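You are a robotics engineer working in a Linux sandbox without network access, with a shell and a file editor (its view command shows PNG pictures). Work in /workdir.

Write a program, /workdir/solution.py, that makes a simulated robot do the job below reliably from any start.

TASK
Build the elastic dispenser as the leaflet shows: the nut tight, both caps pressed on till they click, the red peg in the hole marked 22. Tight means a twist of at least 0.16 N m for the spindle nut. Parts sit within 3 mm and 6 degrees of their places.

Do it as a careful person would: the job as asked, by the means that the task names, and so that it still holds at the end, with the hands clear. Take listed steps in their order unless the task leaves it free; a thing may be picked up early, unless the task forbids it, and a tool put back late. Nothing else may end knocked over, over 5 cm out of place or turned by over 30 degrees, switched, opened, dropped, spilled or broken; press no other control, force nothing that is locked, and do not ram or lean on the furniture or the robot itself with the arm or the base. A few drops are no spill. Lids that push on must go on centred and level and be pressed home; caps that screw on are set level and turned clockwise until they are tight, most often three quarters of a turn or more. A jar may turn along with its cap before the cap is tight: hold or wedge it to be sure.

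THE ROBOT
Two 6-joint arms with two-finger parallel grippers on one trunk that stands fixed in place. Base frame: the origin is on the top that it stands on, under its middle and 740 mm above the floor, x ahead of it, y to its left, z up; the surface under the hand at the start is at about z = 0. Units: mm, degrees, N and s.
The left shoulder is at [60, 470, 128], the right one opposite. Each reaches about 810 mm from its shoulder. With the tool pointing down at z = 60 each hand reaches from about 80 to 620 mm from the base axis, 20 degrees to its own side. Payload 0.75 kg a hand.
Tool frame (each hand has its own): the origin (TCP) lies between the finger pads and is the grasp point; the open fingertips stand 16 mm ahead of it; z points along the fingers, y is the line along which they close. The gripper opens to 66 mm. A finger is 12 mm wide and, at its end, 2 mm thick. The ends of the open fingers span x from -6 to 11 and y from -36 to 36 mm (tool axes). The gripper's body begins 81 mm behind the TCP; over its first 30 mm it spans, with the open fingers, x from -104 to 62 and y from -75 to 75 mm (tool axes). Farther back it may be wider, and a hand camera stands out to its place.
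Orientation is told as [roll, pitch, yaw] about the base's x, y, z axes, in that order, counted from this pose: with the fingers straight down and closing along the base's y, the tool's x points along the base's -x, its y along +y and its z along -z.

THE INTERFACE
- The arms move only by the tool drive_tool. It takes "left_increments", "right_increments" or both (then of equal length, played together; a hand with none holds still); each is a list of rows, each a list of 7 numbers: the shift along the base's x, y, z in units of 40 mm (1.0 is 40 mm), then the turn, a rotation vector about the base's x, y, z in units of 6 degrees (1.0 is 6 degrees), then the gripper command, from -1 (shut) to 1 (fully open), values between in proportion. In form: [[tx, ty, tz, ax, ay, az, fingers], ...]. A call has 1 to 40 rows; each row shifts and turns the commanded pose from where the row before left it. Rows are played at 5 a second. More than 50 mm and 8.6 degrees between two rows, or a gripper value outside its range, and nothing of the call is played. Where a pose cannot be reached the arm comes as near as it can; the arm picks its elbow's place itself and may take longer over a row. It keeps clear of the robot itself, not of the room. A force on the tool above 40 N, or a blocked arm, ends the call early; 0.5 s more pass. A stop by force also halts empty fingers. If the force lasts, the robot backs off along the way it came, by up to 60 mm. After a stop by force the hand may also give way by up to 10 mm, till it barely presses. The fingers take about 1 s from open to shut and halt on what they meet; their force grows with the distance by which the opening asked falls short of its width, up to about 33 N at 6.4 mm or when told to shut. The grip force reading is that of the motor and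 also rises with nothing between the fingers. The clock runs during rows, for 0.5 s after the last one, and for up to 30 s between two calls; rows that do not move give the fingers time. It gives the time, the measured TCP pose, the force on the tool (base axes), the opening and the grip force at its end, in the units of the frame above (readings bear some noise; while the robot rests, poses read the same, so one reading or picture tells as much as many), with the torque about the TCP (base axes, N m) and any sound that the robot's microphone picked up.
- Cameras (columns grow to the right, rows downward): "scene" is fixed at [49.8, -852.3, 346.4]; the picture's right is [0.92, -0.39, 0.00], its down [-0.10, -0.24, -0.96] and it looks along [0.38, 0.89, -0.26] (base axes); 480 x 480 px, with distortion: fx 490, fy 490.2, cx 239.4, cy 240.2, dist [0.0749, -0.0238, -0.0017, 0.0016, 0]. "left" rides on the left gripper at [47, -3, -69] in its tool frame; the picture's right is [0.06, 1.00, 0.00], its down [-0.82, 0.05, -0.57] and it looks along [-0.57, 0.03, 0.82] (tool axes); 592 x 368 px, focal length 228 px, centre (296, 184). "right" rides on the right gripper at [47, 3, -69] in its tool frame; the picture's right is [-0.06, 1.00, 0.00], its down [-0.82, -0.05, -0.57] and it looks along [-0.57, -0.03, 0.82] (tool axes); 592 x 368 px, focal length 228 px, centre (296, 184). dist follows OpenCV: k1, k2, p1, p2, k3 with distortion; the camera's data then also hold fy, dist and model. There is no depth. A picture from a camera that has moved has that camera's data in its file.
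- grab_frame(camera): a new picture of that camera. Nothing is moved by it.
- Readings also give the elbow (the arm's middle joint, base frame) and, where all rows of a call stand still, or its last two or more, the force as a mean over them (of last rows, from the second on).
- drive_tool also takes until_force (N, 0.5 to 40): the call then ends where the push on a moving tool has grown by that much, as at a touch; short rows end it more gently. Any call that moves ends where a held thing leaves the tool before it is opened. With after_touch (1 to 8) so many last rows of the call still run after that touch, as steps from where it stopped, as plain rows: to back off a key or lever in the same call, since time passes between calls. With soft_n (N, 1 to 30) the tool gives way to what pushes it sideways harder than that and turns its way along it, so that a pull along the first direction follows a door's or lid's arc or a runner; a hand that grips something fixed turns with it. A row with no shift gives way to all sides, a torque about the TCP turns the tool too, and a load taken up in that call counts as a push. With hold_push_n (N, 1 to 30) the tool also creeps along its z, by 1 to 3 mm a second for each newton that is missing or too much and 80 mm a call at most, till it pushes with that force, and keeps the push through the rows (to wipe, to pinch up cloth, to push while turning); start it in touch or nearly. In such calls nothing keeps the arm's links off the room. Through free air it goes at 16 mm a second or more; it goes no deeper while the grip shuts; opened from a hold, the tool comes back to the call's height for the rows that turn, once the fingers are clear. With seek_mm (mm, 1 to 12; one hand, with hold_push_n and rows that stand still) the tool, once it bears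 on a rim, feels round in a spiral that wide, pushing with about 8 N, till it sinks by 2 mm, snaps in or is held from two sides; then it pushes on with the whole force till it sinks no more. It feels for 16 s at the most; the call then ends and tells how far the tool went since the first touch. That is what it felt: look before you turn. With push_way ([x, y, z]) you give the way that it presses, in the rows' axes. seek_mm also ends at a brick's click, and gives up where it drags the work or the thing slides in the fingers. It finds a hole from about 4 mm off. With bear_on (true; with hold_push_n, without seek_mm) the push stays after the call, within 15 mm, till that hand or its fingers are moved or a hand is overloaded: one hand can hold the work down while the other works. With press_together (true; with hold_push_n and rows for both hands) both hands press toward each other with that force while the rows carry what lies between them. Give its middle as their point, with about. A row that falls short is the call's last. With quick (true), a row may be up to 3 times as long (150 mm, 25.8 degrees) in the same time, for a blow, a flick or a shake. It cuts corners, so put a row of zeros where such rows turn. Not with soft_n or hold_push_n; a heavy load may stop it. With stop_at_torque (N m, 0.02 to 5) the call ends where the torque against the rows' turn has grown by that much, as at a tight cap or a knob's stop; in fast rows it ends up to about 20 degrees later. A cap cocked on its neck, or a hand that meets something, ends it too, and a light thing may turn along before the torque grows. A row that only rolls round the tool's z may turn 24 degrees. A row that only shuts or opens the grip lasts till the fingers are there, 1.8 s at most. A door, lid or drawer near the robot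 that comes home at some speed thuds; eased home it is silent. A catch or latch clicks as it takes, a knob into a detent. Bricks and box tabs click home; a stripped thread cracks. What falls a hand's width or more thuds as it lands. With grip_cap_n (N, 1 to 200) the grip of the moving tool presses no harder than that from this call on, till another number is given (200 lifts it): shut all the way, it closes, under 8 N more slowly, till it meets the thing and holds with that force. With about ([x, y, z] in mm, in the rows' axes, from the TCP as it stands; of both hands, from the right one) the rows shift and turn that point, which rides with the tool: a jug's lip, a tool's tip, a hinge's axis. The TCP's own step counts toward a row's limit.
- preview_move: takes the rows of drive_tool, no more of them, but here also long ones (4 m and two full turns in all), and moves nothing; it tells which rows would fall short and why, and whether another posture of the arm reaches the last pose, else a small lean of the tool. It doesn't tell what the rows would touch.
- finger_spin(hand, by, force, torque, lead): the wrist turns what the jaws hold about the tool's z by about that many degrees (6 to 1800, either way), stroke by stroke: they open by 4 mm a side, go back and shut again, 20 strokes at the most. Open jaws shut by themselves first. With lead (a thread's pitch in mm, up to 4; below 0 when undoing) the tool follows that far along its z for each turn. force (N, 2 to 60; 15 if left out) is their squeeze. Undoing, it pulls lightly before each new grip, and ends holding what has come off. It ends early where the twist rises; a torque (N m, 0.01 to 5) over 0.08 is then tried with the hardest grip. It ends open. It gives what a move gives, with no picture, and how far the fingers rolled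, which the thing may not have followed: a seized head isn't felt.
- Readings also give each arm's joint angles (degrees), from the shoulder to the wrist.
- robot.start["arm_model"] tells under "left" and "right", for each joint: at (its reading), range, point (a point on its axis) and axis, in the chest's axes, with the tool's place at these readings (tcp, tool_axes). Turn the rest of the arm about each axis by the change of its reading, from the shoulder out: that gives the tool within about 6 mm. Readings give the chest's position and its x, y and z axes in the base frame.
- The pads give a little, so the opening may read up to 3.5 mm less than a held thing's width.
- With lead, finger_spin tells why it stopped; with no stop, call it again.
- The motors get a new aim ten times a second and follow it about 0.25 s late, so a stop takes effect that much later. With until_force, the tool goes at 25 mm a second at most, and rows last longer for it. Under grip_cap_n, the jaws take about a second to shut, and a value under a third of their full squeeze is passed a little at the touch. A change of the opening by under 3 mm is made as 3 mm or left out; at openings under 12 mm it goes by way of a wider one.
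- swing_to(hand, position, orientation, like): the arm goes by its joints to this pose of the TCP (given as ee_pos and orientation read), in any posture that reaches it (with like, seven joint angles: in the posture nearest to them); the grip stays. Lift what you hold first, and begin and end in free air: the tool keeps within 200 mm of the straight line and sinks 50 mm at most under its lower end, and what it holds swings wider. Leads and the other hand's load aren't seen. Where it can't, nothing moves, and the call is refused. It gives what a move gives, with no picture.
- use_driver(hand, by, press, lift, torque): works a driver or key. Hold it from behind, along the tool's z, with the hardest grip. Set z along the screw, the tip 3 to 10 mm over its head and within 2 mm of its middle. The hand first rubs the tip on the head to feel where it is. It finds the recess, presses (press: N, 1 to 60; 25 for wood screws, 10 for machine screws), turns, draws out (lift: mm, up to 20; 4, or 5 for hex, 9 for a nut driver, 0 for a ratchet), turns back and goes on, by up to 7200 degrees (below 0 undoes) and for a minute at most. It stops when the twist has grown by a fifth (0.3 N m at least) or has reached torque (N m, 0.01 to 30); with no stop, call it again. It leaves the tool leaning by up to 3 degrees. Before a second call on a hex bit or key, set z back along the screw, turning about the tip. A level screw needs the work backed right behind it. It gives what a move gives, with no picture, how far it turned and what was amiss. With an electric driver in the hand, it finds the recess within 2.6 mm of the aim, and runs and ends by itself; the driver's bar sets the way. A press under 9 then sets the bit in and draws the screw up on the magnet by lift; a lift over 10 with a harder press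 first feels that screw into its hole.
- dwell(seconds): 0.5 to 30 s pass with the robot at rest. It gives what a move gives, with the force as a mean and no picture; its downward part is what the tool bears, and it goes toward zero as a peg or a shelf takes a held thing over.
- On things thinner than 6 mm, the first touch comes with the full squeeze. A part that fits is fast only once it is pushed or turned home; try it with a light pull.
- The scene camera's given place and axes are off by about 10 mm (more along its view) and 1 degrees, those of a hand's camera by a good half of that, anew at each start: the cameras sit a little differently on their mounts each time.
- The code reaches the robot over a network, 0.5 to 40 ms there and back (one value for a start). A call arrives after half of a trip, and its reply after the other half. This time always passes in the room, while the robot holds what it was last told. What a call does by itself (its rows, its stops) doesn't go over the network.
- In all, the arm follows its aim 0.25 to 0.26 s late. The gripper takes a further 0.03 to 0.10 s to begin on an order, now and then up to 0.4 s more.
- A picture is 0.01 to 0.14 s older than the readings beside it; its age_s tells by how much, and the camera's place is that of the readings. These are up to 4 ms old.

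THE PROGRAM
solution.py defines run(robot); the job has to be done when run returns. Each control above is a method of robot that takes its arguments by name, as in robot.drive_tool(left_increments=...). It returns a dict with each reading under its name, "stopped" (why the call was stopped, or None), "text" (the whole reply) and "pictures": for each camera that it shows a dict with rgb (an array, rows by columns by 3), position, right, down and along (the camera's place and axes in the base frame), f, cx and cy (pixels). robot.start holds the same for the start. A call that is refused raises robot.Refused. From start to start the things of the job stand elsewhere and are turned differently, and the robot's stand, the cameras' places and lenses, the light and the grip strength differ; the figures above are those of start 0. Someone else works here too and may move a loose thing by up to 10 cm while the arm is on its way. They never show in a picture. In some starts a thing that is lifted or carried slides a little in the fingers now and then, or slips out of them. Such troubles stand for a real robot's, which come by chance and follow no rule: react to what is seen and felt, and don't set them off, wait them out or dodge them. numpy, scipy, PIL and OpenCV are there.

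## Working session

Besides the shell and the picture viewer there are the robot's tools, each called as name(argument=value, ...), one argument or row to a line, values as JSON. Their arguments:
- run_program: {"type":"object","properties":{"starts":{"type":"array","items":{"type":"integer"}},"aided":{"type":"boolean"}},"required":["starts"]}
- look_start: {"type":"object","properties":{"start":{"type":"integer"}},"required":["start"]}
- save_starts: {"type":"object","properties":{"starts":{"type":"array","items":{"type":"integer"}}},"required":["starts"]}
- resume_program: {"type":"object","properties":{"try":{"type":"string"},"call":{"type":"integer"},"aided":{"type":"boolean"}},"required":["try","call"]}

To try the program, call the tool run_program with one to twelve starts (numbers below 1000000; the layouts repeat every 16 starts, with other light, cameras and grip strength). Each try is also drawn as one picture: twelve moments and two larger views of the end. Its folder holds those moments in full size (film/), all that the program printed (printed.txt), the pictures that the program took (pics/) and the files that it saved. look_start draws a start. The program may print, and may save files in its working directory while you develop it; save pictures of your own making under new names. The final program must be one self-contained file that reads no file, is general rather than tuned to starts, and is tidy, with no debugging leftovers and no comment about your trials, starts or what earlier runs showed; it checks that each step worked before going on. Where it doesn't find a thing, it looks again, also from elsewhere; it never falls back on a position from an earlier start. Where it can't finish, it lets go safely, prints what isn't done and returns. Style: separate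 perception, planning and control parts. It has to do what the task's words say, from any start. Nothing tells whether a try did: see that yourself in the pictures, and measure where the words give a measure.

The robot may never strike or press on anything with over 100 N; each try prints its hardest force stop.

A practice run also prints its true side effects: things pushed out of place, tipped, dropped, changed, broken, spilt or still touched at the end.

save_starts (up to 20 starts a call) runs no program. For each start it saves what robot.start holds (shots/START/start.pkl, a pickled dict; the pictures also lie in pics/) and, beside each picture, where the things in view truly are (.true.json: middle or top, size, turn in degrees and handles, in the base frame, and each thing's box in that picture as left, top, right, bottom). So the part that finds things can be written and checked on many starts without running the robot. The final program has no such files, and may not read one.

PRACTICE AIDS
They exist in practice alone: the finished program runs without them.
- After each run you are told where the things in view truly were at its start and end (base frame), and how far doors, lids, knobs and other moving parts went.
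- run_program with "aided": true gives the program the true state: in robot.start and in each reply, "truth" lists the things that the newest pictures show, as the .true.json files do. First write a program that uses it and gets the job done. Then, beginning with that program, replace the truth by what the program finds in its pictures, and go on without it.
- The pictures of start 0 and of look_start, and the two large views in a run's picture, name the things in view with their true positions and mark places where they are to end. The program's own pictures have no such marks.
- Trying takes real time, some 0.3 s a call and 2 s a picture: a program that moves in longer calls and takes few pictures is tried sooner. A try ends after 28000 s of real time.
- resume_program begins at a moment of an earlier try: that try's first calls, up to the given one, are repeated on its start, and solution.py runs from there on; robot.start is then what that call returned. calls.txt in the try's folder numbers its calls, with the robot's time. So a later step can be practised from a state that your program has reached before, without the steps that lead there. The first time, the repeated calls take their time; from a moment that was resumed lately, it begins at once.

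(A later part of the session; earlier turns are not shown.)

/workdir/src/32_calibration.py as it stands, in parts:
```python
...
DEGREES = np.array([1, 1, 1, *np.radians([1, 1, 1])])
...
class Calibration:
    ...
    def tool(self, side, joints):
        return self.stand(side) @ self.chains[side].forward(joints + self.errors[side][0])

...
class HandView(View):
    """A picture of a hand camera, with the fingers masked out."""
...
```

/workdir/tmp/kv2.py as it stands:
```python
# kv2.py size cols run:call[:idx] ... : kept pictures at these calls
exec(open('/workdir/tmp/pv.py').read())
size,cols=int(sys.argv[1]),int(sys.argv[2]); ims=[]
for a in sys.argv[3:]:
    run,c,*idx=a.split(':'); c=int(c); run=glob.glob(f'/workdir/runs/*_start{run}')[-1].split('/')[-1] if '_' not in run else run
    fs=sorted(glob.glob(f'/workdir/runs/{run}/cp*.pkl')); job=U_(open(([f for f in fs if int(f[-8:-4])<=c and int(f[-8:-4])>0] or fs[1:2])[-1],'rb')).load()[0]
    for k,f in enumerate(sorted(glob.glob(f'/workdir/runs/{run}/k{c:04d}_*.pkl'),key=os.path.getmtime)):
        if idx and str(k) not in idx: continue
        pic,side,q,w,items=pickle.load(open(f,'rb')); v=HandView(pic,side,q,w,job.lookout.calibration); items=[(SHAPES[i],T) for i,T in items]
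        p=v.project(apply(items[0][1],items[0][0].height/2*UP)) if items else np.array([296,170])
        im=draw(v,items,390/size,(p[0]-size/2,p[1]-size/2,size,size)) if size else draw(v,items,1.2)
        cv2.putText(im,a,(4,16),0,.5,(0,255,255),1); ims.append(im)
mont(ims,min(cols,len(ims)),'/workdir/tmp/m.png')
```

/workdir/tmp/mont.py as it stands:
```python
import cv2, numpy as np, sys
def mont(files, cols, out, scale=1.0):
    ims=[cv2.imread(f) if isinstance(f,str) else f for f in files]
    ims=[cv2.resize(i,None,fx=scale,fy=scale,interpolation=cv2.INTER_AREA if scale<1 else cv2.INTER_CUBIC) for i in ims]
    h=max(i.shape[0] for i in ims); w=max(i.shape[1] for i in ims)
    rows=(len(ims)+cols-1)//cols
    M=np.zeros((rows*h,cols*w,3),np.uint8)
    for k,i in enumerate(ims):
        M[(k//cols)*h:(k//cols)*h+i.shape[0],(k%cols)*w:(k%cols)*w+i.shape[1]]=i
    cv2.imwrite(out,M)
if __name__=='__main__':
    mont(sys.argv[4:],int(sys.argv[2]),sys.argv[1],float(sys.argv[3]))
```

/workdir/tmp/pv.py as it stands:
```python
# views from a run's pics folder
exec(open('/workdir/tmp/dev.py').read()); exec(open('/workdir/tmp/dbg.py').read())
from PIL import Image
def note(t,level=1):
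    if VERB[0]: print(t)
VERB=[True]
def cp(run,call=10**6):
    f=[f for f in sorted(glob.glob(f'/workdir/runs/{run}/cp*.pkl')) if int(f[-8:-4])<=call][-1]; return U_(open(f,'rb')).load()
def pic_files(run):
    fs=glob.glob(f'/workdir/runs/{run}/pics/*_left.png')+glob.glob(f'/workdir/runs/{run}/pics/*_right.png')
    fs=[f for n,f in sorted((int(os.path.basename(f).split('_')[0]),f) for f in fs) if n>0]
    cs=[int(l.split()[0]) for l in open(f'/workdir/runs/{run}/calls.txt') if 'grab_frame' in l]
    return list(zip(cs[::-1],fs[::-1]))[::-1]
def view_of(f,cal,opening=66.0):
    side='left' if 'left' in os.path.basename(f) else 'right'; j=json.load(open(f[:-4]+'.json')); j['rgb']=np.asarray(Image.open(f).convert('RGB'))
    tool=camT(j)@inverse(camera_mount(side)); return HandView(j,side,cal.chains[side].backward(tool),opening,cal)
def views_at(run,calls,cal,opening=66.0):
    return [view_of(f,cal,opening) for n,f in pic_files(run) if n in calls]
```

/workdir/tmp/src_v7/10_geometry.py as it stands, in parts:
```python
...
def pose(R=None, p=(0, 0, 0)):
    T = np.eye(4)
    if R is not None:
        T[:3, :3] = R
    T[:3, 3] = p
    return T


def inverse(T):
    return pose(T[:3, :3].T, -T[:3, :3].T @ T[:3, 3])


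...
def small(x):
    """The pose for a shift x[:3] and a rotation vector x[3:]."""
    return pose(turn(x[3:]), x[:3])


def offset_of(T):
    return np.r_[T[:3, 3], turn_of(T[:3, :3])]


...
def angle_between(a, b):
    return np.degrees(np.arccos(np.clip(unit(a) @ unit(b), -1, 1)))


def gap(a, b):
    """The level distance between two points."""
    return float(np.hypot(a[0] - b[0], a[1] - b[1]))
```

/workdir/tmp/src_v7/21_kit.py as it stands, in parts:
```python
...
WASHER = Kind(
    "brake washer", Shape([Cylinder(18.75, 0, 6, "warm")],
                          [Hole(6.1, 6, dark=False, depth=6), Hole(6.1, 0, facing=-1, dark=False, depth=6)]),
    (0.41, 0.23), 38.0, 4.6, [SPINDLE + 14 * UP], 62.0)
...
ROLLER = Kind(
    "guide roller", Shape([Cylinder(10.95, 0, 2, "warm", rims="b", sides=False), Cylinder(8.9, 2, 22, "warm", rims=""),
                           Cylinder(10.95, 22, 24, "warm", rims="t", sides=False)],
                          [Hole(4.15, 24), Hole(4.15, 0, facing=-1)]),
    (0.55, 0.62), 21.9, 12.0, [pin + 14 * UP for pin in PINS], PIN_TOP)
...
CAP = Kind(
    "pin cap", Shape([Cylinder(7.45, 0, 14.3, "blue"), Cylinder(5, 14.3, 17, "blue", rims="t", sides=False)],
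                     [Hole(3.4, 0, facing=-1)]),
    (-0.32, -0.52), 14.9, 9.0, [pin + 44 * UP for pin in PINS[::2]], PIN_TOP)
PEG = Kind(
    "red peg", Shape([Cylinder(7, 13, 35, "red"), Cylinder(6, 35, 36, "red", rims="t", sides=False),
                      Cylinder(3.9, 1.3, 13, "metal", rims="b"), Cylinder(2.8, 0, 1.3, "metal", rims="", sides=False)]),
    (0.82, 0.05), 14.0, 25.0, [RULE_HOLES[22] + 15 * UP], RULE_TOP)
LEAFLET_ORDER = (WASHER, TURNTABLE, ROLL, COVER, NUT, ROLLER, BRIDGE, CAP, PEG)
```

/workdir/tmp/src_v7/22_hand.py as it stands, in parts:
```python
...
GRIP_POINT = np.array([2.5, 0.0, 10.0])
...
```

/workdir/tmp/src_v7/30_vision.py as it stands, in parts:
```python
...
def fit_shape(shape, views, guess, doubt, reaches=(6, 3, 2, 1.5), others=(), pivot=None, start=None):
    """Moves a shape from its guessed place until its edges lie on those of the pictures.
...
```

```bash
cd /workdir && awk '$1>=720 && $1<=1010' runs/034_start229/dbg.txt | grep -v "lower\|  push" | cut -c1-200 | head -90; cat tmp/dev.py | head -40
```

```text
724 base s0.90 n254 [-0.1 -1.6  0.6] s0.87 n236 [-0.1 -0.7  0.2]
724   base near s0.89 n250 d[-0.  -0.3  0.5]
724   base near s0.87 n237 d[0.1 0.4 0.2]
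724 seat cap[ 361 -123   66]t0m0.94 [-1.   0.1  1.7]
724 == fasten pin cap  clock 1252.9 cpu 165
727 touch right lean 0 cap[ 361 -123   66]t0m0.85 moved [ 0.   0.  -0.1] shift [0. 0. 0.]
734 == press pin cap  clock 1268.6 cpu 167
737    !drive_tool None ['heard: snap']
744 base s0.92 n257 [-0.  -0.2  0.6] s0.86 n233 [-0.1  1.6  0.1]
744   base near s0.90 n249 d[ 0.  -0.8  0.5]
744   base near s0.86 n234 d[0.  1.  0.2]
744 seat cap[ 362 -123   67]t1m0.67 [-0.   0.3  2.8]
744 TROUBLE the pin cap is not down on its seat
772 base s0.97 n544 [0.1 0.4 0.3] s0.96 n442 [-0.5  0.9  0.2] s0.91 n213 [ 0.1  0.5 -0.2] s0.95 n357 [-0.2 -0.3  0.2]
772 stock peg[ 455 -105   30]t0m0.98 cap[ 301 -426   18]t0m0.95 cap[ 361 -123   65]t0m0.92
777 base s0.90 n250 [ 0.1 -0.9  0.6] s0.86 n231 [ 0.   0.4 -0.1]
777   base near s0.93 n242 d[ 0.  -1.2  0.6]
777   base near s0.89 n225 d[ 0.   0.7 -0. ]
777 seat cap[ 361 -123   67]t2m0.67 [-0.1  0.2  2.4]
777 == fasten pin cap  clock 1347.1 cpu 178
780 touch right lean 0 cap[ 361 -123   67]t1m0.89 moved [-0.4 -0.1 -0.3] shift [0. 0. 0.]
787 == press pin cap  clock 1362.1 cpu 179
800 base s0.91 n253 [-0.  -0.8  0.7] s0.87 n234 [0.3 1.2 0.2]
800   base near s0.92 n254 d[-0.  -0.9  0.6]
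800   base near s0.87 n231 d[0.2 0.9 0.2]
800 seat cap[ 361 -123   67]t1m0.73 [0.1 0.1 2.3]
800 TROUBLE the pin cap is not down on its seat
828 base s1.00 n489 [ 0.5 -0.4 -0.2] s0.88 n202 [ 0.2 -1.7  0.2] s1.00 n443 [-0.3 -0.5  0.4] s0.94 n260 [ 0.2 -0.3 -0.1]
828 stock peg[ 455 -105   29]t0m0.93 cap[ 301 -426   19]t0m0.93 cap[ 361 -123   65]t0m0.90
833 base s0.91 n252 [ 0.  -0.9  0.8] s0.85 n226 [-0.   0.2  0.3]
833   base near s0.95 n248 d[-0.  -0.4  0.7]
833   base near s0.89 n224 d[0.1 0.4 0.3]
833 seat cap[ 361 -122   65]t0m0.91 [-1.2  0.1  0.7]
833 == fasten pin cap  clock 1446.9 cpu 193
836 touch right lean 0 cap[ 361 -122   65]t0m0.85 moved [-0.2  0.1 -0.3] shift [0. 0. 0.]
843 == press pin cap  clock 1463.3 cpu 194
856 base s0.93 n260 [-0.1 -0.4  0.7] s0.89 n238 [-0.1  1.6  0.1]
856   base near s0.90 n251 d[-0.  -0.7  0.6]
856   base near s0.88 n237 d[0.1 1.  0.1]
856 seat cap[ 362 -123   67]t1m0.65 [-0.   0.4  2.6]
856 TROUBLE the pin cap is not down on its seat
884 base s0.95 n427 [0.1 0.7 0.3] s0.96 n371 [-0.1  0.5  0.4] s0.99 n362 [ 0.4  0.4 -0.4] s0.97 n434 [-0.2 -0.2  0.7]
884 stock peg[ 455 -104   30]t0m0.97 cap[ 301 -426   18]t0m0.95 cap[ 361 -122   65]t0m0.89
889 base s0.88 n248 [ 0.1 -2.5  1.6] s0.88 n241 [-0.1  0.7  0.1]
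889   base near s0.95 n251 d[ 0.  -1.2  1.4]
889   base near s0.91 n233 d[-0.1  1.5  0.1]
889 seat cap[ 361 -123   68]t4m0.65 [ 0.1 -0.3  3.7]
889 == fasten pin cap  clock 1543.7 cpu 204
892 touch right lean 0 cap[ 361 -123   68]t4m0.67 moved [-0.6  0.8 -0.2] shift [0. 0. 0.]
899 == press pin cap  clock 1558.6 cpu 205
913 base s0.92 n258 [ 0.1 -0.2  0.7] s0.89 n239 [-0.1  1.9  0.2]
913   base near s0.89 n247 d[ 0.  -0.6  0.6]
913   base near s0.89 n240 d[-0.   1.1  0.2]
913 seat cap[ 362 -123   67]t1m0.62 [0.1 0.3 2.9]
913 TROUBLE the pin cap is not down on its seat
941 base s0.97 n536 [-0.2  0.5  0.5] s0.96 n446 [-0.3  1.   0.1] s0.90 n206 [ 0.2  0.8 -0.4] s0.96 n362 [-0.1 -0.1  0.3]
941 stock peg[ 455 -104   28]t0m0.97 cap[ 301 -426   19]t0m0.95 cap[ 361 -122   65]t0m0.91
946 base s0.87 n245 [ 0.6 -2.6  1.6] s0.85 n230 [0.1 0.6 0. ]
946   base near s0.94 n250 d[ 0.2 -1.3  1.5]
946   base near s0.88 n225 d[-0.3 -0.   0. ]
946 seat cap[ 361 -122   66]t0m0.83 [-1.4 -0.1  1.4]
946 == fasten pin cap  clock 1641.6 cpu 218
949 touch right lean 0 cap[ 361 -122   66]t0m0.92 moved [-0.2 -0.5 -0.2] shift [0. 0. 0.]
956 == press pin cap  clock 1657.6 cpu 219
971 base s0.92 n256 [-0.2 -0.6  0.7] s0.87 n234 [-0.2  1.3 -0.2]
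971   base near s0.89 n247 d[ 0.  -0.6  0.6]
971   base near s0.86 n231 d[ 0.1  0.9 -0.2]
971 seat cap[ 362 -123   67]t1m0.74 [-0.2  0.2  2.1]
971 == pin cap  clock 1679.5 cpu 220
975 inspect cap[ 301 -426   21]t0m0.93
975 plan right final True tilt 0 cost 2.1
978 above cap[ 301 -426   20]t0m0.93 moved [-0.  -0.2 -0.6] arm [ 0.2  0.2 27.2]
983 at grasp [ 0.1 -0.6 -0.5]
984 width 13.9 force 32.9
988   in fingers s0.80 n32 turn[-0.1 -0.2 -0. ] shift[ 0.  -0.  -0.3]
988   base near s0.99 n265 d[ 0.1  0.9 -0.1]
988 hover [ 0.3 -1.1 21.5] lean 0.1 yaw 0.0
988 == hover pin cap  clock 1713.4 cpu 223
994 entered [-0.1  0.3  4.6] F[1. 0. 2.]
997 down [0.2 0.5 1.6] F[ 0. -1.  2.]
998   in fingers s0.88 n35 turn[-0.1 -0.5 -0. ] shift[ 0.2  0.  -0.5]
999    !drive_tool None ['heard: snap']
1004 base s0.95 n377 [-0.2  1.   1. ] s0.84 n325 [-0.1  1.   0.3]
1004   base near s0.95 n380 d[ 0.1 -0.2  0.6]
1004   base near s0.85 n327 d[ 0.1 -0.1 -0. ]
1004 seat cap[ 361 -182   66]t0m0.98 [-0.4 -0.   1.7]
1004 == fasten pin cap  clock 1738.8 cpu 227
1007 touch right lean 0 cap[ 361 -182   66]t0m0.90 moved [ 0.1 -0.2 -0. ] shift [0. 0. 0.]
import glob,pickle,sys,json,os,time
sys.path.insert(0,'/workdir/tmp')
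from mont import mont
for _f in sorted(glob.glob('/workdir/src/*.py')): exec(compile(open(_f).read(),_f,'exec'))
np.set_printoptions(precision=2,suppress=True,linewidth=170)
def camT(p): 
    U,_,V=np.linalg.svd(np.c_[p['right'],p['down'],p['along']]); return pose(U@V,p['position'])
def draw(view,items,scale=2,crop=None,gam=0.7):
    im=(255*(view.rgb[:,:,::-1]/255.)**gam).astype(np.uint8); im=im.copy(); im[view.free==0]//=2
    x0,y0=0,0
    if crop: x0,y0,w,h=[int(v) for v in crop]; x0=int(np.clip(x0,0,592-w)); y0=int(np.clip(y0,0,368-h)); im=im[y0:y0+h,x0:x0+w]
    im=cv2.resize(im,None,fx=scale,fy=scale,interpolation=cv2.INTER_CUBIC)
    for k,(sh,T) in enumerate(items):
        m=view.edge_matches(sh,T,[o for j,o in enumerate(items) if j!=k],1.5)
        if m is None: continue
        px=view.project(apply(T,m.points)); ok=(m.trust>0.15)&(np.linalg.norm(px-m.pixels,axis=1)<1)
        for q,o in zip(px,ok): cv2.circle(im,tuple(np.round(((q-[x0,y0]+.5)*scale-.5)*16).astype(int)),14,(255,0,255) if o else (0,0,255),-1,cv2.LINE_AA,4)
    return im
def recal(run):
    LOG,err,base,tr=pickle.load(open(f'/workdir/runs/{run}/log.pkl','rb'))
    cal=Calibration(); ok=[]
    for s in ('right','left'):
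        ok.append(cal.learn([HandView(p,side,q,w,cal) for tag,side,q,w,p,t in LOG if tag=='cal' and side==s]))
    return cal,ok,LOG,tr
```

```bash
cd /workdir && export OMP_NUM_THREADS=1 OPENBLAS_NUM_THREADS=1 && python tmp/kv2.py 70 4 034_start229:734 034_start229:744 034_start229:777 034_start229:800
```

```text
(no output)
```

View /workdir/tmp/m.png

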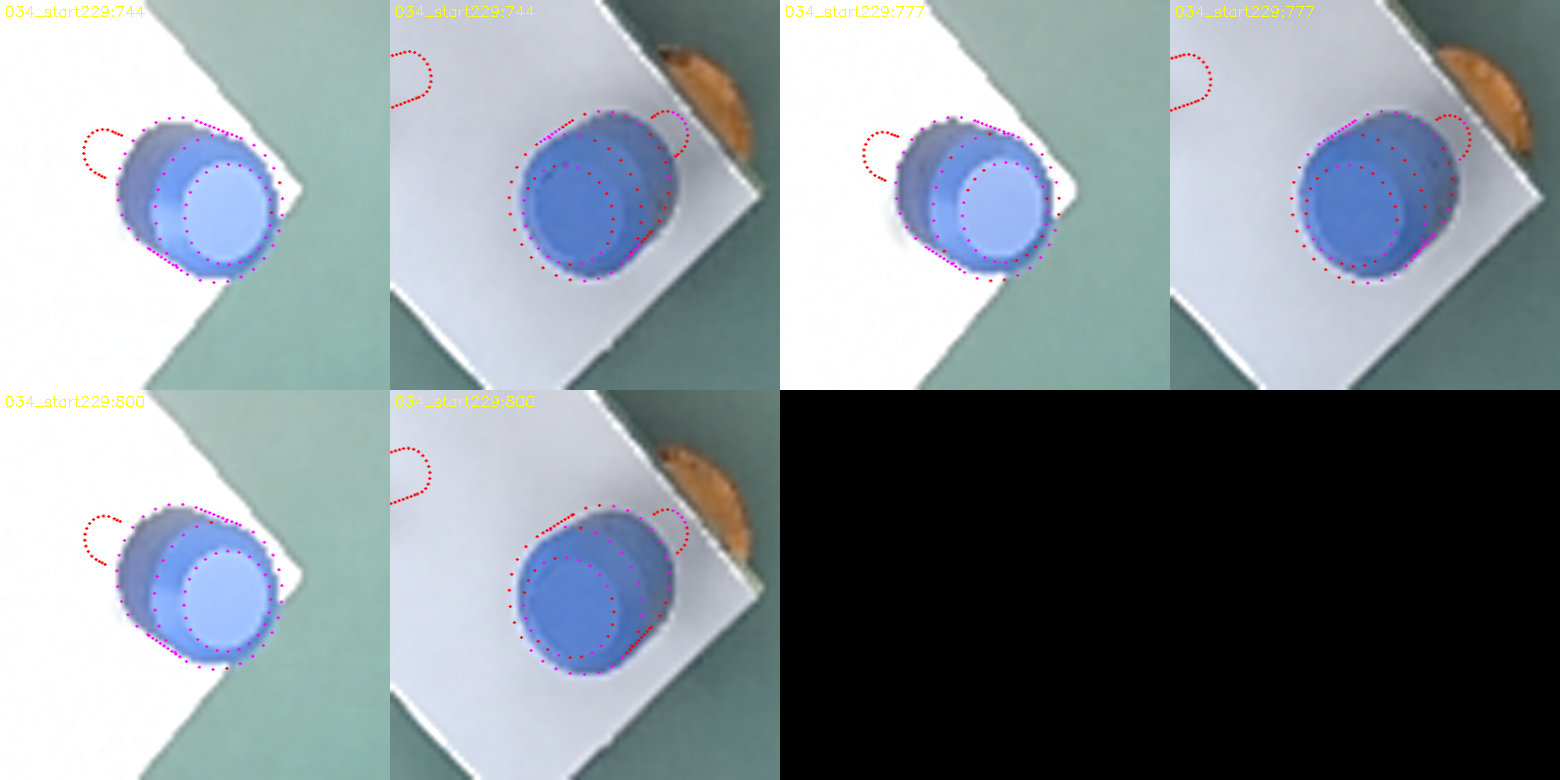

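```bash
cd /workdir && cat > tmp/t27.py <<'E'
import glob,re,numpy as np,collections,sys
D=collections.defaultdict(list)
for f in sorted(sum([glob.glob(f'runs/{r}_start*/dbg.txt') for r in sys.argv[1:]],[])):
    L=open(f).read().splitlines()
    for i,l in enumerate(L):
        m=re.match(r'(\d+) seat (\w+)\[.*m([\d.]+) \[(.*)\]',l)
        if m:
            pre = i+1<len(L) and 'fasten' in L[i+1]
            D[m[2]+('_pre' if pre else '')].append((*map(float,m[4].split()),float(m[3]),f.split('/')[1][-3:]))
for k,v in D.items():
    h=np.array([x[2] for x in v]); o=np.argsort(-h)[:4]
    print(k,len(v),'mean %.1f sd %.1f min %.1f'%(h.mean(),h.std(),h.min()),[(v[i][2],v[i][3],v[i][4]) for i in o],'minmerit',min(x[3] for x in v))
E
python tmp/t27.py 033 034
```

```text
washer 24 mean -0.3 sd 0.5 min -1.3 [(0.9, 0.96, '222'), (0.2, 0.98, '221'), (0.1, 0.99, '209'), (0.1, 0.96, '211')] minmerit 0.83
turntable 24 mean 0.1 sd 0.3 min -0.4 [(0.7, 0.75, '226'), (0.4, 0.74, '222'), (0.4, 0.64, '225'), (0.4, 0.74, '218')] minmerit 0.57
roll 24 mean 0.1 sd 0.3 min -0.4 [(1.1, 0.86, '222'), (0.8, 1.0, '226'), (0.5, 0.93, '225'), (0.4, 0.97, '215')] minmerit 0.76
cover 23 mean 0.2 sd 0.3 min -0.3 [(0.8, 0.97, '209'), (0.8, 1.02, '222'), (0.6, 0.88, '226'), (0.4, 0.85, '216')] minmerit 0.84
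nut_pre 23 mean 7.5 sd 0.3 min 7.0 [(8.1, 1.0, '214'), (7.9, 0.99, '211'), (7.8, 1.06, '221'), (7.8, 1.03, '215')] minmerit 0.93
nut 23 mean 0.0 sd 0.3 min -0.7 [(0.6, 0.76, '214'), (0.5, 0.64, '219'), (0.5, 0.78, '226'), (0.4, 0.81, '211')] minmerit 0.6
roller 69 mean -0.0 sd 0.3 min -0.6 [(1.6, 0.72, '220'), (0.6, 1.03, '223'), (0.6, 0.89, '229'), (0.5, 1.02, '221')] minmerit 0.72
plate 23 mean -0.7 sd 0.3 min -1.1 [(-0.0, 1.0, '229'), (-0.3, 1.0, '210'), (-0.3, 1.0, '213'), (-0.4, 0.97, '211')] minmerit 0.97
cap_pre 50 mean 1.0 sd 0.7 min -1.0 [(3.7, 0.65, '229'), (2.4, 0.67, '229'), (2.1, 0.84, '216'), (1.9, 0.75, '214')] minmerit 0.65
cap 50 mean 0.2 sd 1.0 min -1.1 [(2.9, 0.62, '229'), (2.8, 0.67, '229'), (2.6, 0.65, '229'), (2.3, 0.73, '229')] minmerit 0.62
peg_pre 23 mean -0.4 sd 0.2 min -0.9 [(-0.0, 0.81, '227'), (-0.2, 0.89, '211'), (-0.2, 0.86, '219'), (-0.2, 0.93, '213')] minmerit 0.76
peg 23 mean -0.4 sd 0.2 min -0.7 [(-0.1, 0.84, '219'), (-0.1, 0.84, '227'), (-0.2, 0.84, '231'), (-0.3, 0.86, '211')] minmerit 0.79
```

```bash
cd /workdir && export OMP_NUM_THREADS=1 OPENBLAS_NUM_THREADS=1 && awk '$1>=780 && $1<=890' runs/034_start228/dbg.txt | grep -v "lower\|  push" | cut -c1-200 | head -60; python tmp/kv2.py 90 4 034_start228:793 034_start228:796 034_start228:799 034_start228:802 034_start228:805 034_start228:867 034_start228:870 034_start228:873
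```

```text
784 inspect cap[ 439 -195   18]t90m0.79
784 plan right final True tilt 45 cost 13.4
787 above cap[ 439 -195   18]t90m0.91 moved [-0.1 -0.1  0.2] arm [ 0.1  0.9 22.1]
791 at grasp [-0.7  0.1  0.1]
792 width 13.9 force 33.2
796   in fingers s0.90 n35 turn[ 0.1  9.3 -0. ] shift[ 0.3 -0.1  2.4]
796   base near s0.97 n366 d[ 0.3 -0.4  0.3]
796 hover [-2.6  1.4 19.4] lean 9.3 yaw 0.0
799   in fingers s0.93 n39 turn[-0.1 -8.6 -0.2] shift[-1.3  0.1 -2.4]
799   base near s0.96 n326 d[ 0.1 -0.4 -0.2]
799 hover [ 3.1 -2.6 22.2] lean 8.9 yaw -0.0
802   in fingers s0.87 n34 turn[0.1 8.4 0.1] shift[ 1.2 -0.1  2.4]
802   base near s0.97 n360 d[-0.1 -0.1  0.2]
802 hover [-2.7  1.2 19.4] lean 8.6 yaw 0.0
805   in fingers s0.93 n39 turn[ 0.  -8.7  0. ] shift[-1.2  0.  -2.6]
805   base near s0.96 n335 d[ 0.1 -0.6  0.2]
805 hover [ 2.3 -1.4 26.1] lean 8.9 yaw -0.0
805 TROUBLE the pin cap could not be held level
808   in fingers s0.90 n38 turn[-0.  -0.4 -0.1] shift[-0.9 -0.  -0.5]
846 base s0.86 n455 [-0.1 -0.3 -0.7] s0.96 n399 [-0.1 -0.1 -0.3] s0.93 n345 [-0.2 -0.4  0.1] s0.72 n104 [0.4 0.5 0.5]
846 stock cap[ 440 -196   19]t5m0.80 peg[480 110  30]t1m0.96
851 base s0.91 n369 [0.3 0.2 0.5] s0.89 n346 [-0.3  0.3  0. ]
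851   base near s0.91 n369 d[ 0.3 -0.2  0.2]
851   base near s0.86 n335 d[-0.3 -0.   0. ]
851 seat None None
855 inspect cap[ 439 -196   18]t90m0.75
855 plan right final True tilt 45 cost 13.6
858 above cap[ 439 -196   18]t90m0.91 moved [-0.2 -0.1  0.2] arm [-0.6 -0.3 21. ]
862 at grasp [-0.2  0.2 -0.2]
863 width 14.0 force 32.9
867   in fingers s0.87 n33 turn[0.1 9.6 0. ] shift[-1.3 -0.2  5. ]
867   base near s0.97 n370 d[ 0.3 -0.5  0.2]
867 hover [-1.4  2.4 16.5] lean 9.5 yaw 0.0
870   in fingers s0.93 n38 turn[-0.  -8.3  0. ] shift[-0.   0.1 -4.4]
870   base near s0.95 n333 d[ 0.  -0.4  0.2]
870 hover [ 2.3 -2.3 25.4] lean 8.5 yaw -0.0
873   in fingers s0.93 n37 turn[-0.  -0.5 -0. ] shift[ 0.6  0.  -1.2]
873   base near s0.98 n367 d[ 0.1 -0.1  0.4]
873 hover [-1.8 -1.7 20.1] lean 0.3 yaw -0.0
873 == hover pin cap  clock 1772.5 cpu 389
879 entered [-0.  -0.4  2.4] F[-1. -1. -0.]
880 down [ 0.  -0.7  0.3] F[-1. -0.  1.]
881   in fingers s0.95 n37 turn[0.  8.7 0. ] shift[ 1.3 -0.1  2.4]
887 base s0.88 n362 [ 0.1 -0.2  0.6] s0.89 n363 [-0.1  0.1 -0. ]
887   base near s0.87 n360 d[ 0.1 -0.3  0.4]
887   base near s0.88 n360 d[-0.2  0.1  0.1]
887 seat cap[378 -50  66]t0m0.85 [0.2 0.  1. ]
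887 == fasten pin cap  clock 1798.9 cpu 392
890 touch right lean 0 cap[378 -50  65]t0m0.83 moved [-0.  -0.1 -0.1] shift [0. 0. 0.]
```

View /workdir/tmp/m.png

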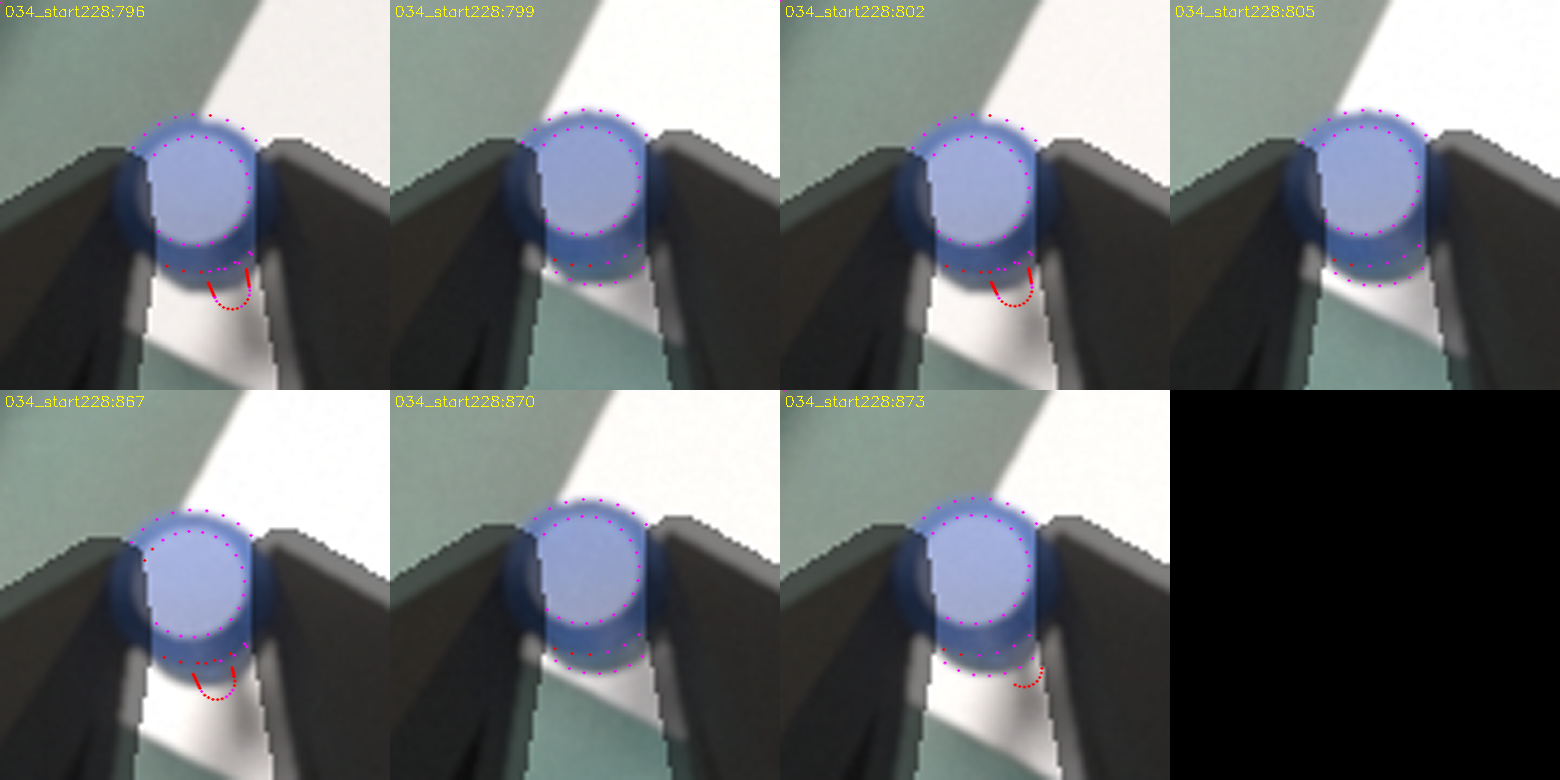

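```bash
cd /workdir && export OMP_NUM_THREADS=1 OPENBLAS_NUM_THREADS=1 && cat tmp/t13.py; cat > tmp/t28.py <<'E'
exec(open('/workdir/tmp/pv.py').read())
run='034_start228'
job,ex,_=cp(run,873); cal=job.lookout.calibration
def load(c,tag):
    f=glob.glob(f'/workdir/runs/{run}/k{c:04d}_{tag}*.pkl')[0]
    pic,side,q,w,items=pickle.load(open(f,'rb')); v=HandView(pic,side,q,w,cal); return v,inverse(v.tool)@items[0][1]
good=load(799,'sight')[1]
for c,tag in ((796,'sight'),(799,'sight'),(802,'sight'),(867,'sight'),(881,'down')):
    view,_=load(c,tag); held=good; kind=CAP; print(c)
    pivot=view.tool@pose(p=GRIP_POINT); seen=set()
    for ahead, down, tilt, widest in [(0, 0, 0, 4), *product((0, -6, 6), (0, 7, -5), (0, -14, 14), (12,))]:
        guess = pivot @ small([ahead, 0, down, 0, np.radians(tilt), 0]) @ pose(p=-GRIP_POINT) @ held
        reaches = [reach for reach in (12, 7, 4, 2.5, 2, 2) if reach <= widest]
        fit = fit_shape(kind.shape, [view], guess, (3, 0.3, 2.5, 0.8, 5, 1.2), reaches, (), pivot)
        t=(offset_of(inverse(view.tool) @ fit.place @ inverse(held)) / DEGREES)[4]
        if fit.support>.8: print('  ',ahead,down,tilt,widest,f's{fit.support:.2f} n{fit.count} st{fit.strength:.3f} tilt {t:.1f}',(inverse(view.tool) @ fit.place - held)[:3, 3].round(1))
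E
python tmp/t28.py
```

```text
exec(open('/workdir/tmp/pv.py').read()); VERB[0]=False
rng=np.random.default_rng(0); res={}
for run in sys.argv[1:]:
    job=cp(run)[0]
    for f in sorted(glob.glob(f'/workdir/runs/{run}/k*sight*.pkl')):
        pic,side,q,w,items=pickle.load(open(f,'rb')); v=HandView(pic,side,q,w,job.lookout.calibration); kind=LEAFLET_ORDER[items[0][0]]
        held=inverse(v.tool)@items[0][1]; h0=in_fingers(kind,v,held)
        if h0 is None: print('lost',f); continue
        d0=offset_of(inverse(held)@h0)/DEGREES
        if np.abs(d0[:3]).max()>2.5: print('differs',f[14:],kind.name,d0.round(1))
        s=fit_shape(kind.shape,[v],v.tool@h0,(.1,.1,.1,.1,.1,.1),(2,)).support
        for k in range(4):
            g=pose(p=GRIP_POINT)@small([rng.normal(0,2.5),0,rng.normal(0,2.5),0,np.radians(rng.normal(0,6)),0])@pose(p=-GRIP_POINT)@h0
            h=in_fingers(kind,v,g)
            e=(99,99) if h is None else (gap(apply(v.tool@h,[0,0,0]),apply(v.tool@h0,[0,0,0])),angle_between(h[:3,2],h0[:3,2]))
            res.setdefault(kind.name,[]).append((*e,s))
for k,r in res.items():
    r=np.array(r); print(f"{k:14s} n{len(r)} support med {np.median(r[:,2]):.2f} min {r[:,2].min():.2f} | gap med {np.median(r[:,0]):.2f} >1.5: {(r[:,0]>1.5).mean():.2f} >3: {(r[:,0]>3).mean():.2f} tilt med {np.median(r[:,1]):.1f} >3: {(r[:,1]>3).mean():.2f}")
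796
   0 0 0 4 s0.93 n38 st0.608 tilt -0.6 [ 0.3 -0.  -0.7]
   0 0 0 12 s0.93 n38 st0.607 tilt -0.5 [ 0.3 -0.  -0.7]
   0 0 -14 12 s0.93 n39 st0.615 tilt -1.3 [ 0.  -0.  -0.6]
   0 0 14 12 s0.90 n35 st0.652 tilt 8.7 [ 1.2 -0.1  2.6]
   0 7 0 12 s0.90 n38 st0.603 tilt -0.9 [-0.6 -0.1  0.8]
   0 7 14 12 s0.88 n35 st0.634 tilt 8.2 [-0.1 -0.2  4.6]
   0 -5 0 12 s0.93 n38 st0.610 tilt -0.3 [ 0.8  0.  -1.6]
   -6 0 0 12 s0.93 n39 st0.613 tilt -0.7 [ 0.  -0.  -0.3]
   -6 0 -14 12 s0.90 n38 st0.612 tilt -1.6 [-0.5 -0.   0.2]
   -6 7 0 12 s0.91 n39 st0.604 tilt -1.3 [-1.1 -0.1  1.5]
   -6 7 14 12 s0.83 n30 st0.614 tilt 11.5 [-0.1 -0.2  6.5]
   6 0 0 12 s0.90 n37 st0.613 tilt -0.4 [ 0.6  0.  -1.1]
   6 0 14 12 s0.87 n34 st0.625 tilt 8.8 [ 1.6 -0.   2. ]
   6 -5 0 12 s0.93 n38 st0.614 tilt -0.1 [ 1.2  0.  -2.1]
799
   0 0 0 4 s0.93 n39 st0.657 tilt -0.3 [ 0.1  0.1 -0.3]
   0 0 0 12 s0.93 n39 st0.657 tilt -0.3 [ 0.1  0.1 -0.3]
   0 0 -14 12 s0.91 n39 st0.660 tilt -1.1 [-0.2  0.1 -0.1]
   0 0 14 12 s0.90 n35 st0.596 tilt 8.0 [ 1.  -0.1  2.5]
   0 7 0 12 s0.93 n41 st0.661 tilt -1.0 [-0.9 -0.   1.2]
   0 7 14 12 s0.90 n36 st0.595 tilt 8.0 [-0.5 -0.1  5.2]
   0 -5 0 12 s0.90 n37 st0.648 tilt -0.1 [ 0.7  0.1 -1.2]
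   -6 0 0 12 s0.90 n38 st0.653 tilt -0.5 [-0.2  0.1  0.2]
   -6 0 -14 12 s0.93 n38 st0.647 tilt -1.5 [-0.9  0.1  0.9]
   -6 7 0 12 s0.93 n41 st0.662 tilt -1.5 [-1.5 -0.   1.9]
   6 0 0 12 s0.93 n39 st0.657 tilt -0.2 [ 0.4  0.1 -0.7]
   6 -5 0 12 s0.95 n39 st0.666 tilt 0.2 [ 1.1  0.1 -1.8]
   6 -5 -14 12 s0.82 n33 st0.533 tilt -8.5 [ 1.3  0.1 -6.7]
802
   0 0 0 4 s0.90 n37 st0.593 tilt -0.4 [ 0.4 -0.  -0.8]
   0 0 0 12 s0.90 n37 st0.594 tilt -0.4 [ 0.4 -0.  -0.8]
   0 0 -14 12 s0.90 n37 st0.604 tilt -1.3 [ 0.1 -0.  -0.7]
   0 0 14 12 s0.87 n34 st0.626 tilt 8.4 [ 1.2 -0.1  2.4]
   0 7 0 12 s0.90 n38 st0.598 tilt -0.8 [-0.6 -0.1  0.8]
   0 7 14 12 s0.89 n34 st0.655 tilt 8.7 [ 0.  -0.1  4.7]
   0 -5 0 12 s0.93 n38 st0.602 tilt -0.2 [ 0.9  0.  -1.7]
   -6 0 0 12 s0.90 n38 st0.598 tilt -0.6 [ 0.1 -0.  -0.3]
   -6 0 -14 12 s0.93 n39 st0.603 tilt -1.6 [-0.4 -0.1  0.1]
   -6 7 0 12 s0.91 n39 st0.596 tilt -1.2 [-1.1 -0.1  1.5]
   -6 7 14 12 s0.81 n29 st0.574 tilt 11.7 [-0.1 -0.2  6.6]
   6 0 0 12 s0.93 n38 st0.609 tilt -0.3 [ 0.7  0.  -1.2]
   6 0 14 12 s0.85 n33 st0.599 tilt 8.4 [ 1.6 -0.   1.9]
   6 -5 0 12 s0.90 n37 st0.595 tilt -0.1 [ 1.2  0.  -2.1]
867
   0 0 0 4 s0.93 n37 st0.623 tilt -0.6 [ 0.1  0.  -1.1]
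   0 0 0 12 s0.93 n37 st0.624 tilt -0.6 [ 0.1  0.  -1.1]
   0 0 -14 12 s0.93 n38 st0.625 tilt -1.4 [-0.1  0.  -1. ]
   0 0 14 12 s0.92 n35 st0.641 tilt 8.0 [ 1.  -0.1  2. ]
   0 7 0 12 s0.93 n38 st0.623 tilt -1.2 [-1.  -0.   0.6]
   0 7 14 12 s0.86 n32 st0.640 tilt 8.7 [-0.1 -0.1  4.3]
   0 -5 0 12 s0.93 n37 st0.613 tilt -0.4 [ 0.7  0.  -2. ]
   0 -5 14 12 s0.85 n28 st0.610 tilt 4.9 [ 1.7 -0.  -1.2]
   -6 0 0 12 s0.93 n38 st0.610 tilt -0.7 [-0.2  0.  -0.7]
   -6 0 -14 12 s0.93 n38 st0.623 tilt -1.8 [-0.8  0.  -0. ]
   -6 7 0 12 s0.93 n41 st0.632 tilt -1.6 [-1.4 -0.1  1.2]
   6 0 0 12 s0.93 n37 st0.619 tilt -0.4 [ 0.4  0.  -1.5]
   6 0 14 12 s0.92 n36 st0.649 tilt 8.1 [ 1.4 -0.   1.4]
   6 -5 0 12 s0.95 n38 st0.641 tilt -0.2 [ 1.   0.  -2.5]
881
   0 0 0 4 s0.93 n39 st0.603 tilt -1.6 [-0.1  0.  -1.2]
   0 0 0 12 s0.93 n39 st0.603 tilt -1.6 [-0.1  0.  -1.2]
   0 0 14 12 s0.95 n36 st0.644 tilt 8.2 [ 0.7 -0.1  2.3]
   0 7 14 12 s0.90 n36 st0.624 tilt 7.8 [-0.7 -0.1  4.7]
   0 -5 0 12 s0.93 n38 st0.610 tilt -1.4 [ 0.4  0.1 -2.1]
   0 -5 -14 12 s0.88 n35 st0.551 tilt -8.1 [ 0.6  0.1 -5.8]
   0 -5 14 12 s0.84 n31 st0.563 tilt 9.2 [ 2.8 -0.  -0.5]
   -6 0 0 12 s0.93 n39 st0.607 tilt -1.7 [-0.4  0.  -0.8]
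   -6 0 -14 12 s0.90 n38 st0.605 tilt -3.1 [-1.   0.  -0.4]
   -6 7 0 12 s0.80 n41 st0.563 tilt 4.4 [-1.6 -0.3  4.5]
   6 0 0 12 s0.88 n42 st0.609 tilt 5.3 [ 1.2 -0.   0.3]
   6 0 14 12 s0.92 n36 st0.623 tilt 8.3 [ 1.7 -0.   1. ]
   6 -5 0 12 s0.93 n38 st0.607 tilt -1.2 [ 0.7  0.1 -2.6]
   6 -5 -14 12 s0.88 n35 st0.549 tilt -7.9 [ 1.1  0.1 -6.6]
   6 -5 14 12 s0.81 n29 st0.536 tilt 9.5 [ 3.3 -0.  -1.2]
```

```bash
cd /workdir && export OMP_NUM_THREADS=1 OPENBLAS_NUM_THREADS=1 && cat > tmp/t29.py <<'E'
# in_fingers selection rules on perturbed starts
exec(open('/workdir/tmp/pv.py').read()); VERB[0]=False
rng=np.random.default_rng(0); res={}
def fits(kind,view,held):
    pivot=view.tool@pose(p=GRIP_POINT); out=[]
    for ahead, down, tilt, widest in [(0, 0, 0, 4), *product((0, -6, 6), (0, 7, -5), (0, -14, 14), (12,))]:
        guess = pivot @ small([ahead, 0, down, 0, np.radians(tilt), 0]) @ pose(p=-GRIP_POINT) @ held
        reaches = [reach for reach in (12, 7, 4, 2.5, 2, 2) if reach <= widest]
        out.append(fit_shape(kind.shape, [view], guess, (3, 0.3, 2.5, 0.8, 5, 1.2), reaches, (), pivot))
    return out
RULES={'old':lambda f,b:f.strength>b.strength+.03,'prod':lambda f,b:f.strength*f.count>1.06*b.strength*b.count,
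       'both':lambda f,b:f.strength>b.strength+.03 and f.count>=b.count}
def choose(F,r):
    b=F[0]
    for f in F[1:]: b=f if r(f,b) else b
    return b.place
for run in sys.argv[1:]:
    job=cp(run)[0]
    fs=sorted(glob.glob(f'/workdir/runs/{run}/k*sight*.pkl')); downs=[int(os.path.basename(f)[1:5]) for f in glob.glob(f'/workdir/runs/{run}/cp*.pkl') if 0] 
    hov=[int(l.split()[0]) for l in open(f'/workdir/runs/{run}/dbg.txt') if '== hover' in l]
    for f in fs:
        if int(os.path.basename(f)[1:5]) not in hov: continue
        pic,side,q,w,items=pickle.load(open(f,'rb')); v=HandView(pic,side,q,w,job.lookout.calibration); kind=LEAFLET_ORDER[items[0][0]]
        P0=items[0][1]; h0=inverse(v.tool)@P0
        for k in range(2 if kind in(CAP,PEG,ROLLER,WASHER) else 1):
            g=pose(p=GRIP_POINT)@small([rng.normal(0,2.5),0,rng.normal(0,2.5),0,np.radians(rng.normal(0,6)),0])@pose(p=-GRIP_POINT)@h0
            F=fits(kind,v,g)
            for n,r in RULES.items():
                P=choose(F,r); res.setdefault((kind.name,n),[]).append((gap(P[:3,3],P0[:3,3]),angle_between(P[:3,2],P0[:3,2])))
for k,r in res.items():
    r=np.array(r); print(f"{k[0]:14s}{k[1]:5s} n{len(r)} | gap med {np.median(r[:,0]):.2f} >1.5: {(r[:,0]>1.5).mean():.2f} >3: {(r[:,0]>3).mean():.2f} tilt med {np.median(r[:,1]):.1f} >3: {(r[:,1]>3).mean():.2f}")
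E
(timeout 560 python tmp/t29.py $(cd runs; ls -d 034_start22[0-4] 034_start228) > tmp/a.txt &  timeout 560 python tmp/t29.py $(cd runs; ls -d 033_start21[0-4] 033_start208) > tmp/b.txt; wait); cat tmp/a.txt; echo; cat tmp/b.txt
```

```text
brake washer  old   n12 | gap med 0.11 >1.5: 0.00 >3: 0.00 tilt med 0.6 >3: 0.00
brake washer  prod  n12 | gap med 0.15 >1.5: 0.00 >3: 0.00 tilt med 0.6 >3: 0.17
brake washer  both  n12 | gap med 0.11 >1.5: 0.00 >3: 0.00 tilt med 0.6 >3: 0.00
turntable     old   n6 | gap med 0.02 >1.5: 0.00 >3: 0.00 tilt med 0.0 >3: 0.00
turntable     prod  n6 | gap med 0.02 >1.5: 0.00 >3: 0.00 tilt med 0.0 >3: 0.00
turntable     both  n6 | gap med 0.02 >1.5: 0.00 >3: 0.00 tilt med 0.0 >3: 0.00
elastic roll  old   n6 | gap med 0.01 >1.5: 0.00 >3: 0.00 tilt med 0.1 >3: 0.00
elastic roll  prod  n6 | gap med 0.01 >1.5: 0.00 >3: 0.00 tilt med 0.1 >3: 0.00
elastic roll  both  n6 | gap med 0.01 >1.5: 0.00 >3: 0.00 tilt med 0.1 >3: 0.00
reel cover    old   n6 | gap med 0.02 >1.5: 0.00 >3: 0.00 tilt med 0.0 >3: 0.00
reel cover    prod  n6 | gap med 0.02 >1.5: 0.00 >3: 0.00 tilt med 0.0 >3: 0.00
reel cover    both  n6 | gap med 0.02 >1.5: 0.00 >3: 0.00 tilt med 0.0 >3: 0.00
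spindle nut   old   n6 | gap med 0.16 >1.5: 0.00 >3: 0.00 tilt med 0.5 >3: 0.00
spindle nut   prod  n6 | gap med 0.16 >1.5: 0.00 >3: 0.00 tilt med 0.5 >3: 0.00
spindle nut   both  n6 | gap med 0.16 >1.5: 0.00 >3: 0.00 tilt med 0.5 >3: 0.00
guide roller  old   n38 | gap med 0.04 >1.5: 0.00 >3: 0.00 tilt med 0.1 >3: 0.00
guide roller  prod  n38 | gap med 0.04 >1.5: 0.00 >3: 0.00 tilt med 0.1 >3: 0.00
guide roller  both  n38 | gap med 0.04 >1.5: 0.00 >3: 0.00 tilt med 0.1 >3: 0.00
bridge plate  old   n6 | gap med 0.01 >1.5: 0.00 >3: 0.00 tilt med 0.1 >3: 0.00
bridge plate  prod  n6 | gap med 0.01 >1.5: 0.00 >3: 0.00 tilt med 0.1 >3: 0.00
bridge plate  both  n6 | gap med 0.01 >1.5: 0.00 >3: 0.00 tilt med 0.1 >3: 0.00
pin cap       old   n24 | gap med 0.13 >1.5: 0.00 >3: 0.00 tilt med 0.4 >3: 0.00
pin cap       prod  n24 | gap med 0.14 >1.5: 0.00 >3: 0.00 tilt med 0.4 >3: 0.00
pin cap       both  n24 | gap med 0.13 >1.5: 0.00 >3: 0.00 tilt med 0.4 >3: 0.00
red peg       old   n12 | gap med 0.10 >1.5: 0.00 >3: 0.00 tilt med 0.3 >3: 0.08
red peg       prod  n12 | gap med 0.26 >1.5: 0.00 >3: 0.00 tilt med 0.7 >3: 0.00
red peg       both  n12 | gap med 0.10 >1.5: 0.00 >3: 0.00 tilt med 0.3 >3: 0.08

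brake washer  old   n14 | gap med 0.05 >1.5: 0.07 >3: 0.00 tilt med 0.5 >3: 0.07
brake washer  prod  n14 | gap med 0.18 >1.5: 0.00 >3: 0.00 tilt med 1.1 >3: 0.21
brake washer  both  n14 | gap med 0.05 >1.5: 0.00 >3: 0.00 tilt med 0.5 >3: 0.00
turntable     old   n6 | gap med 0.02 >1.5: 0.00 >3: 0.00 tilt med 0.0 >3: 0.00
turntable     prod  n6 | gap med 0.02 >1.5: 0.00 >3: 0.00 tilt med 0.0 >3: 0.00
turntable     both  n6 | gap med 0.02 >1.5: 0.00 >3: 0.00 tilt med 0.0 >3: 0.00
elastic roll  old   n6 | gap med 0.01 >1.5: 0.00 >3: 0.00 tilt med 0.1 >3: 0.00
elastic roll  prod  n6 | gap med 0.01 >1.5: 0.00 >3: 0.00 tilt med 0.1 >3: 0.00
elastic roll  both  n6 | gap med 0.01 >1.5: 0.00 >3: 0.00 tilt med 0.1 >3: 0.00
reel cover    old   n6 | gap med 0.02 >1.5: 0.00 >3: 0.00 tilt med 0.0 >3: 0.00
reel cover    prod  n6 | gap med 0.02 >1.5: 0.00 >3: 0.00 tilt med 0.0 >3: 0.00
reel cover    both  n6 | gap med 0.02 >1.5: 0.00 >3: 0.00 tilt med 0.0 >3: 0.00
spindle nut   old   n6 | gap med 0.15 >1.5: 0.00 >3: 0.00 tilt med 0.2 >3: 0.00
spindle nut   prod  n6 | gap med 0.15 >1.5: 0.00 >3: 0.00 tilt med 0.2 >3: 0.00
spindle nut   both  n6 | gap med 0.15 >1.5: 0.00 >3: 0.00 tilt med 0.2 >3: 0.00
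guide roller  old   n36 | gap med 0.03 >1.5: 0.00 >3: 0.00 tilt med 0.1 >3: 0.00
guide roller  prod  n36 | gap med 0.03 >1.5: 0.00 >3: 0.00 tilt med 0.1 >3: 0.00
guide roller  both  n36 | gap med 0.03 >1.5: 0.00 >3: 0.00 tilt med 0.1 >3: 0.00
bridge plate  old   n6 | gap med 0.01 >1.5: 0.00 >3: 0.00 tilt med 0.0 >3: 0.00
bridge plate  prod  n6 | gap med 0.01 >1.5: 0.00 >3: 0.00 tilt med 0.0 >3: 0.00
bridge plate  both  n6 | gap med 0.01 >1.5: 0.00 >3: 0.00 tilt med 0.0 >3: 0.00
pin cap       old   n26 | gap med 0.13 >1.5: 0.00 >3: 0.00 tilt med 0.2 >3: 0.00
pin cap       prod  n26 | gap med 0.20 >1.5: 0.00 >3: 0.00 tilt med 0.3 >3: 0.00
pin cap       both  n26 | gap med 0.13 >1.5: 0.00 >3: 0.00 tilt med 0.2 >3: 0.00
red peg       old   n12 | gap med 0.16 >1.5: 0.00 >3: 0.00 tilt med 0.6 >3: 0.08
red peg       prod  n12 | gap med 0.16 >1.5: 0.00 >3: 0.00 tilt med 0.6 >3: 0.17
red peg       both  n12 | gap med 0.16 >1.5: 0.00 >3: 0.00 tilt med 0.6 >3: 0.08
```

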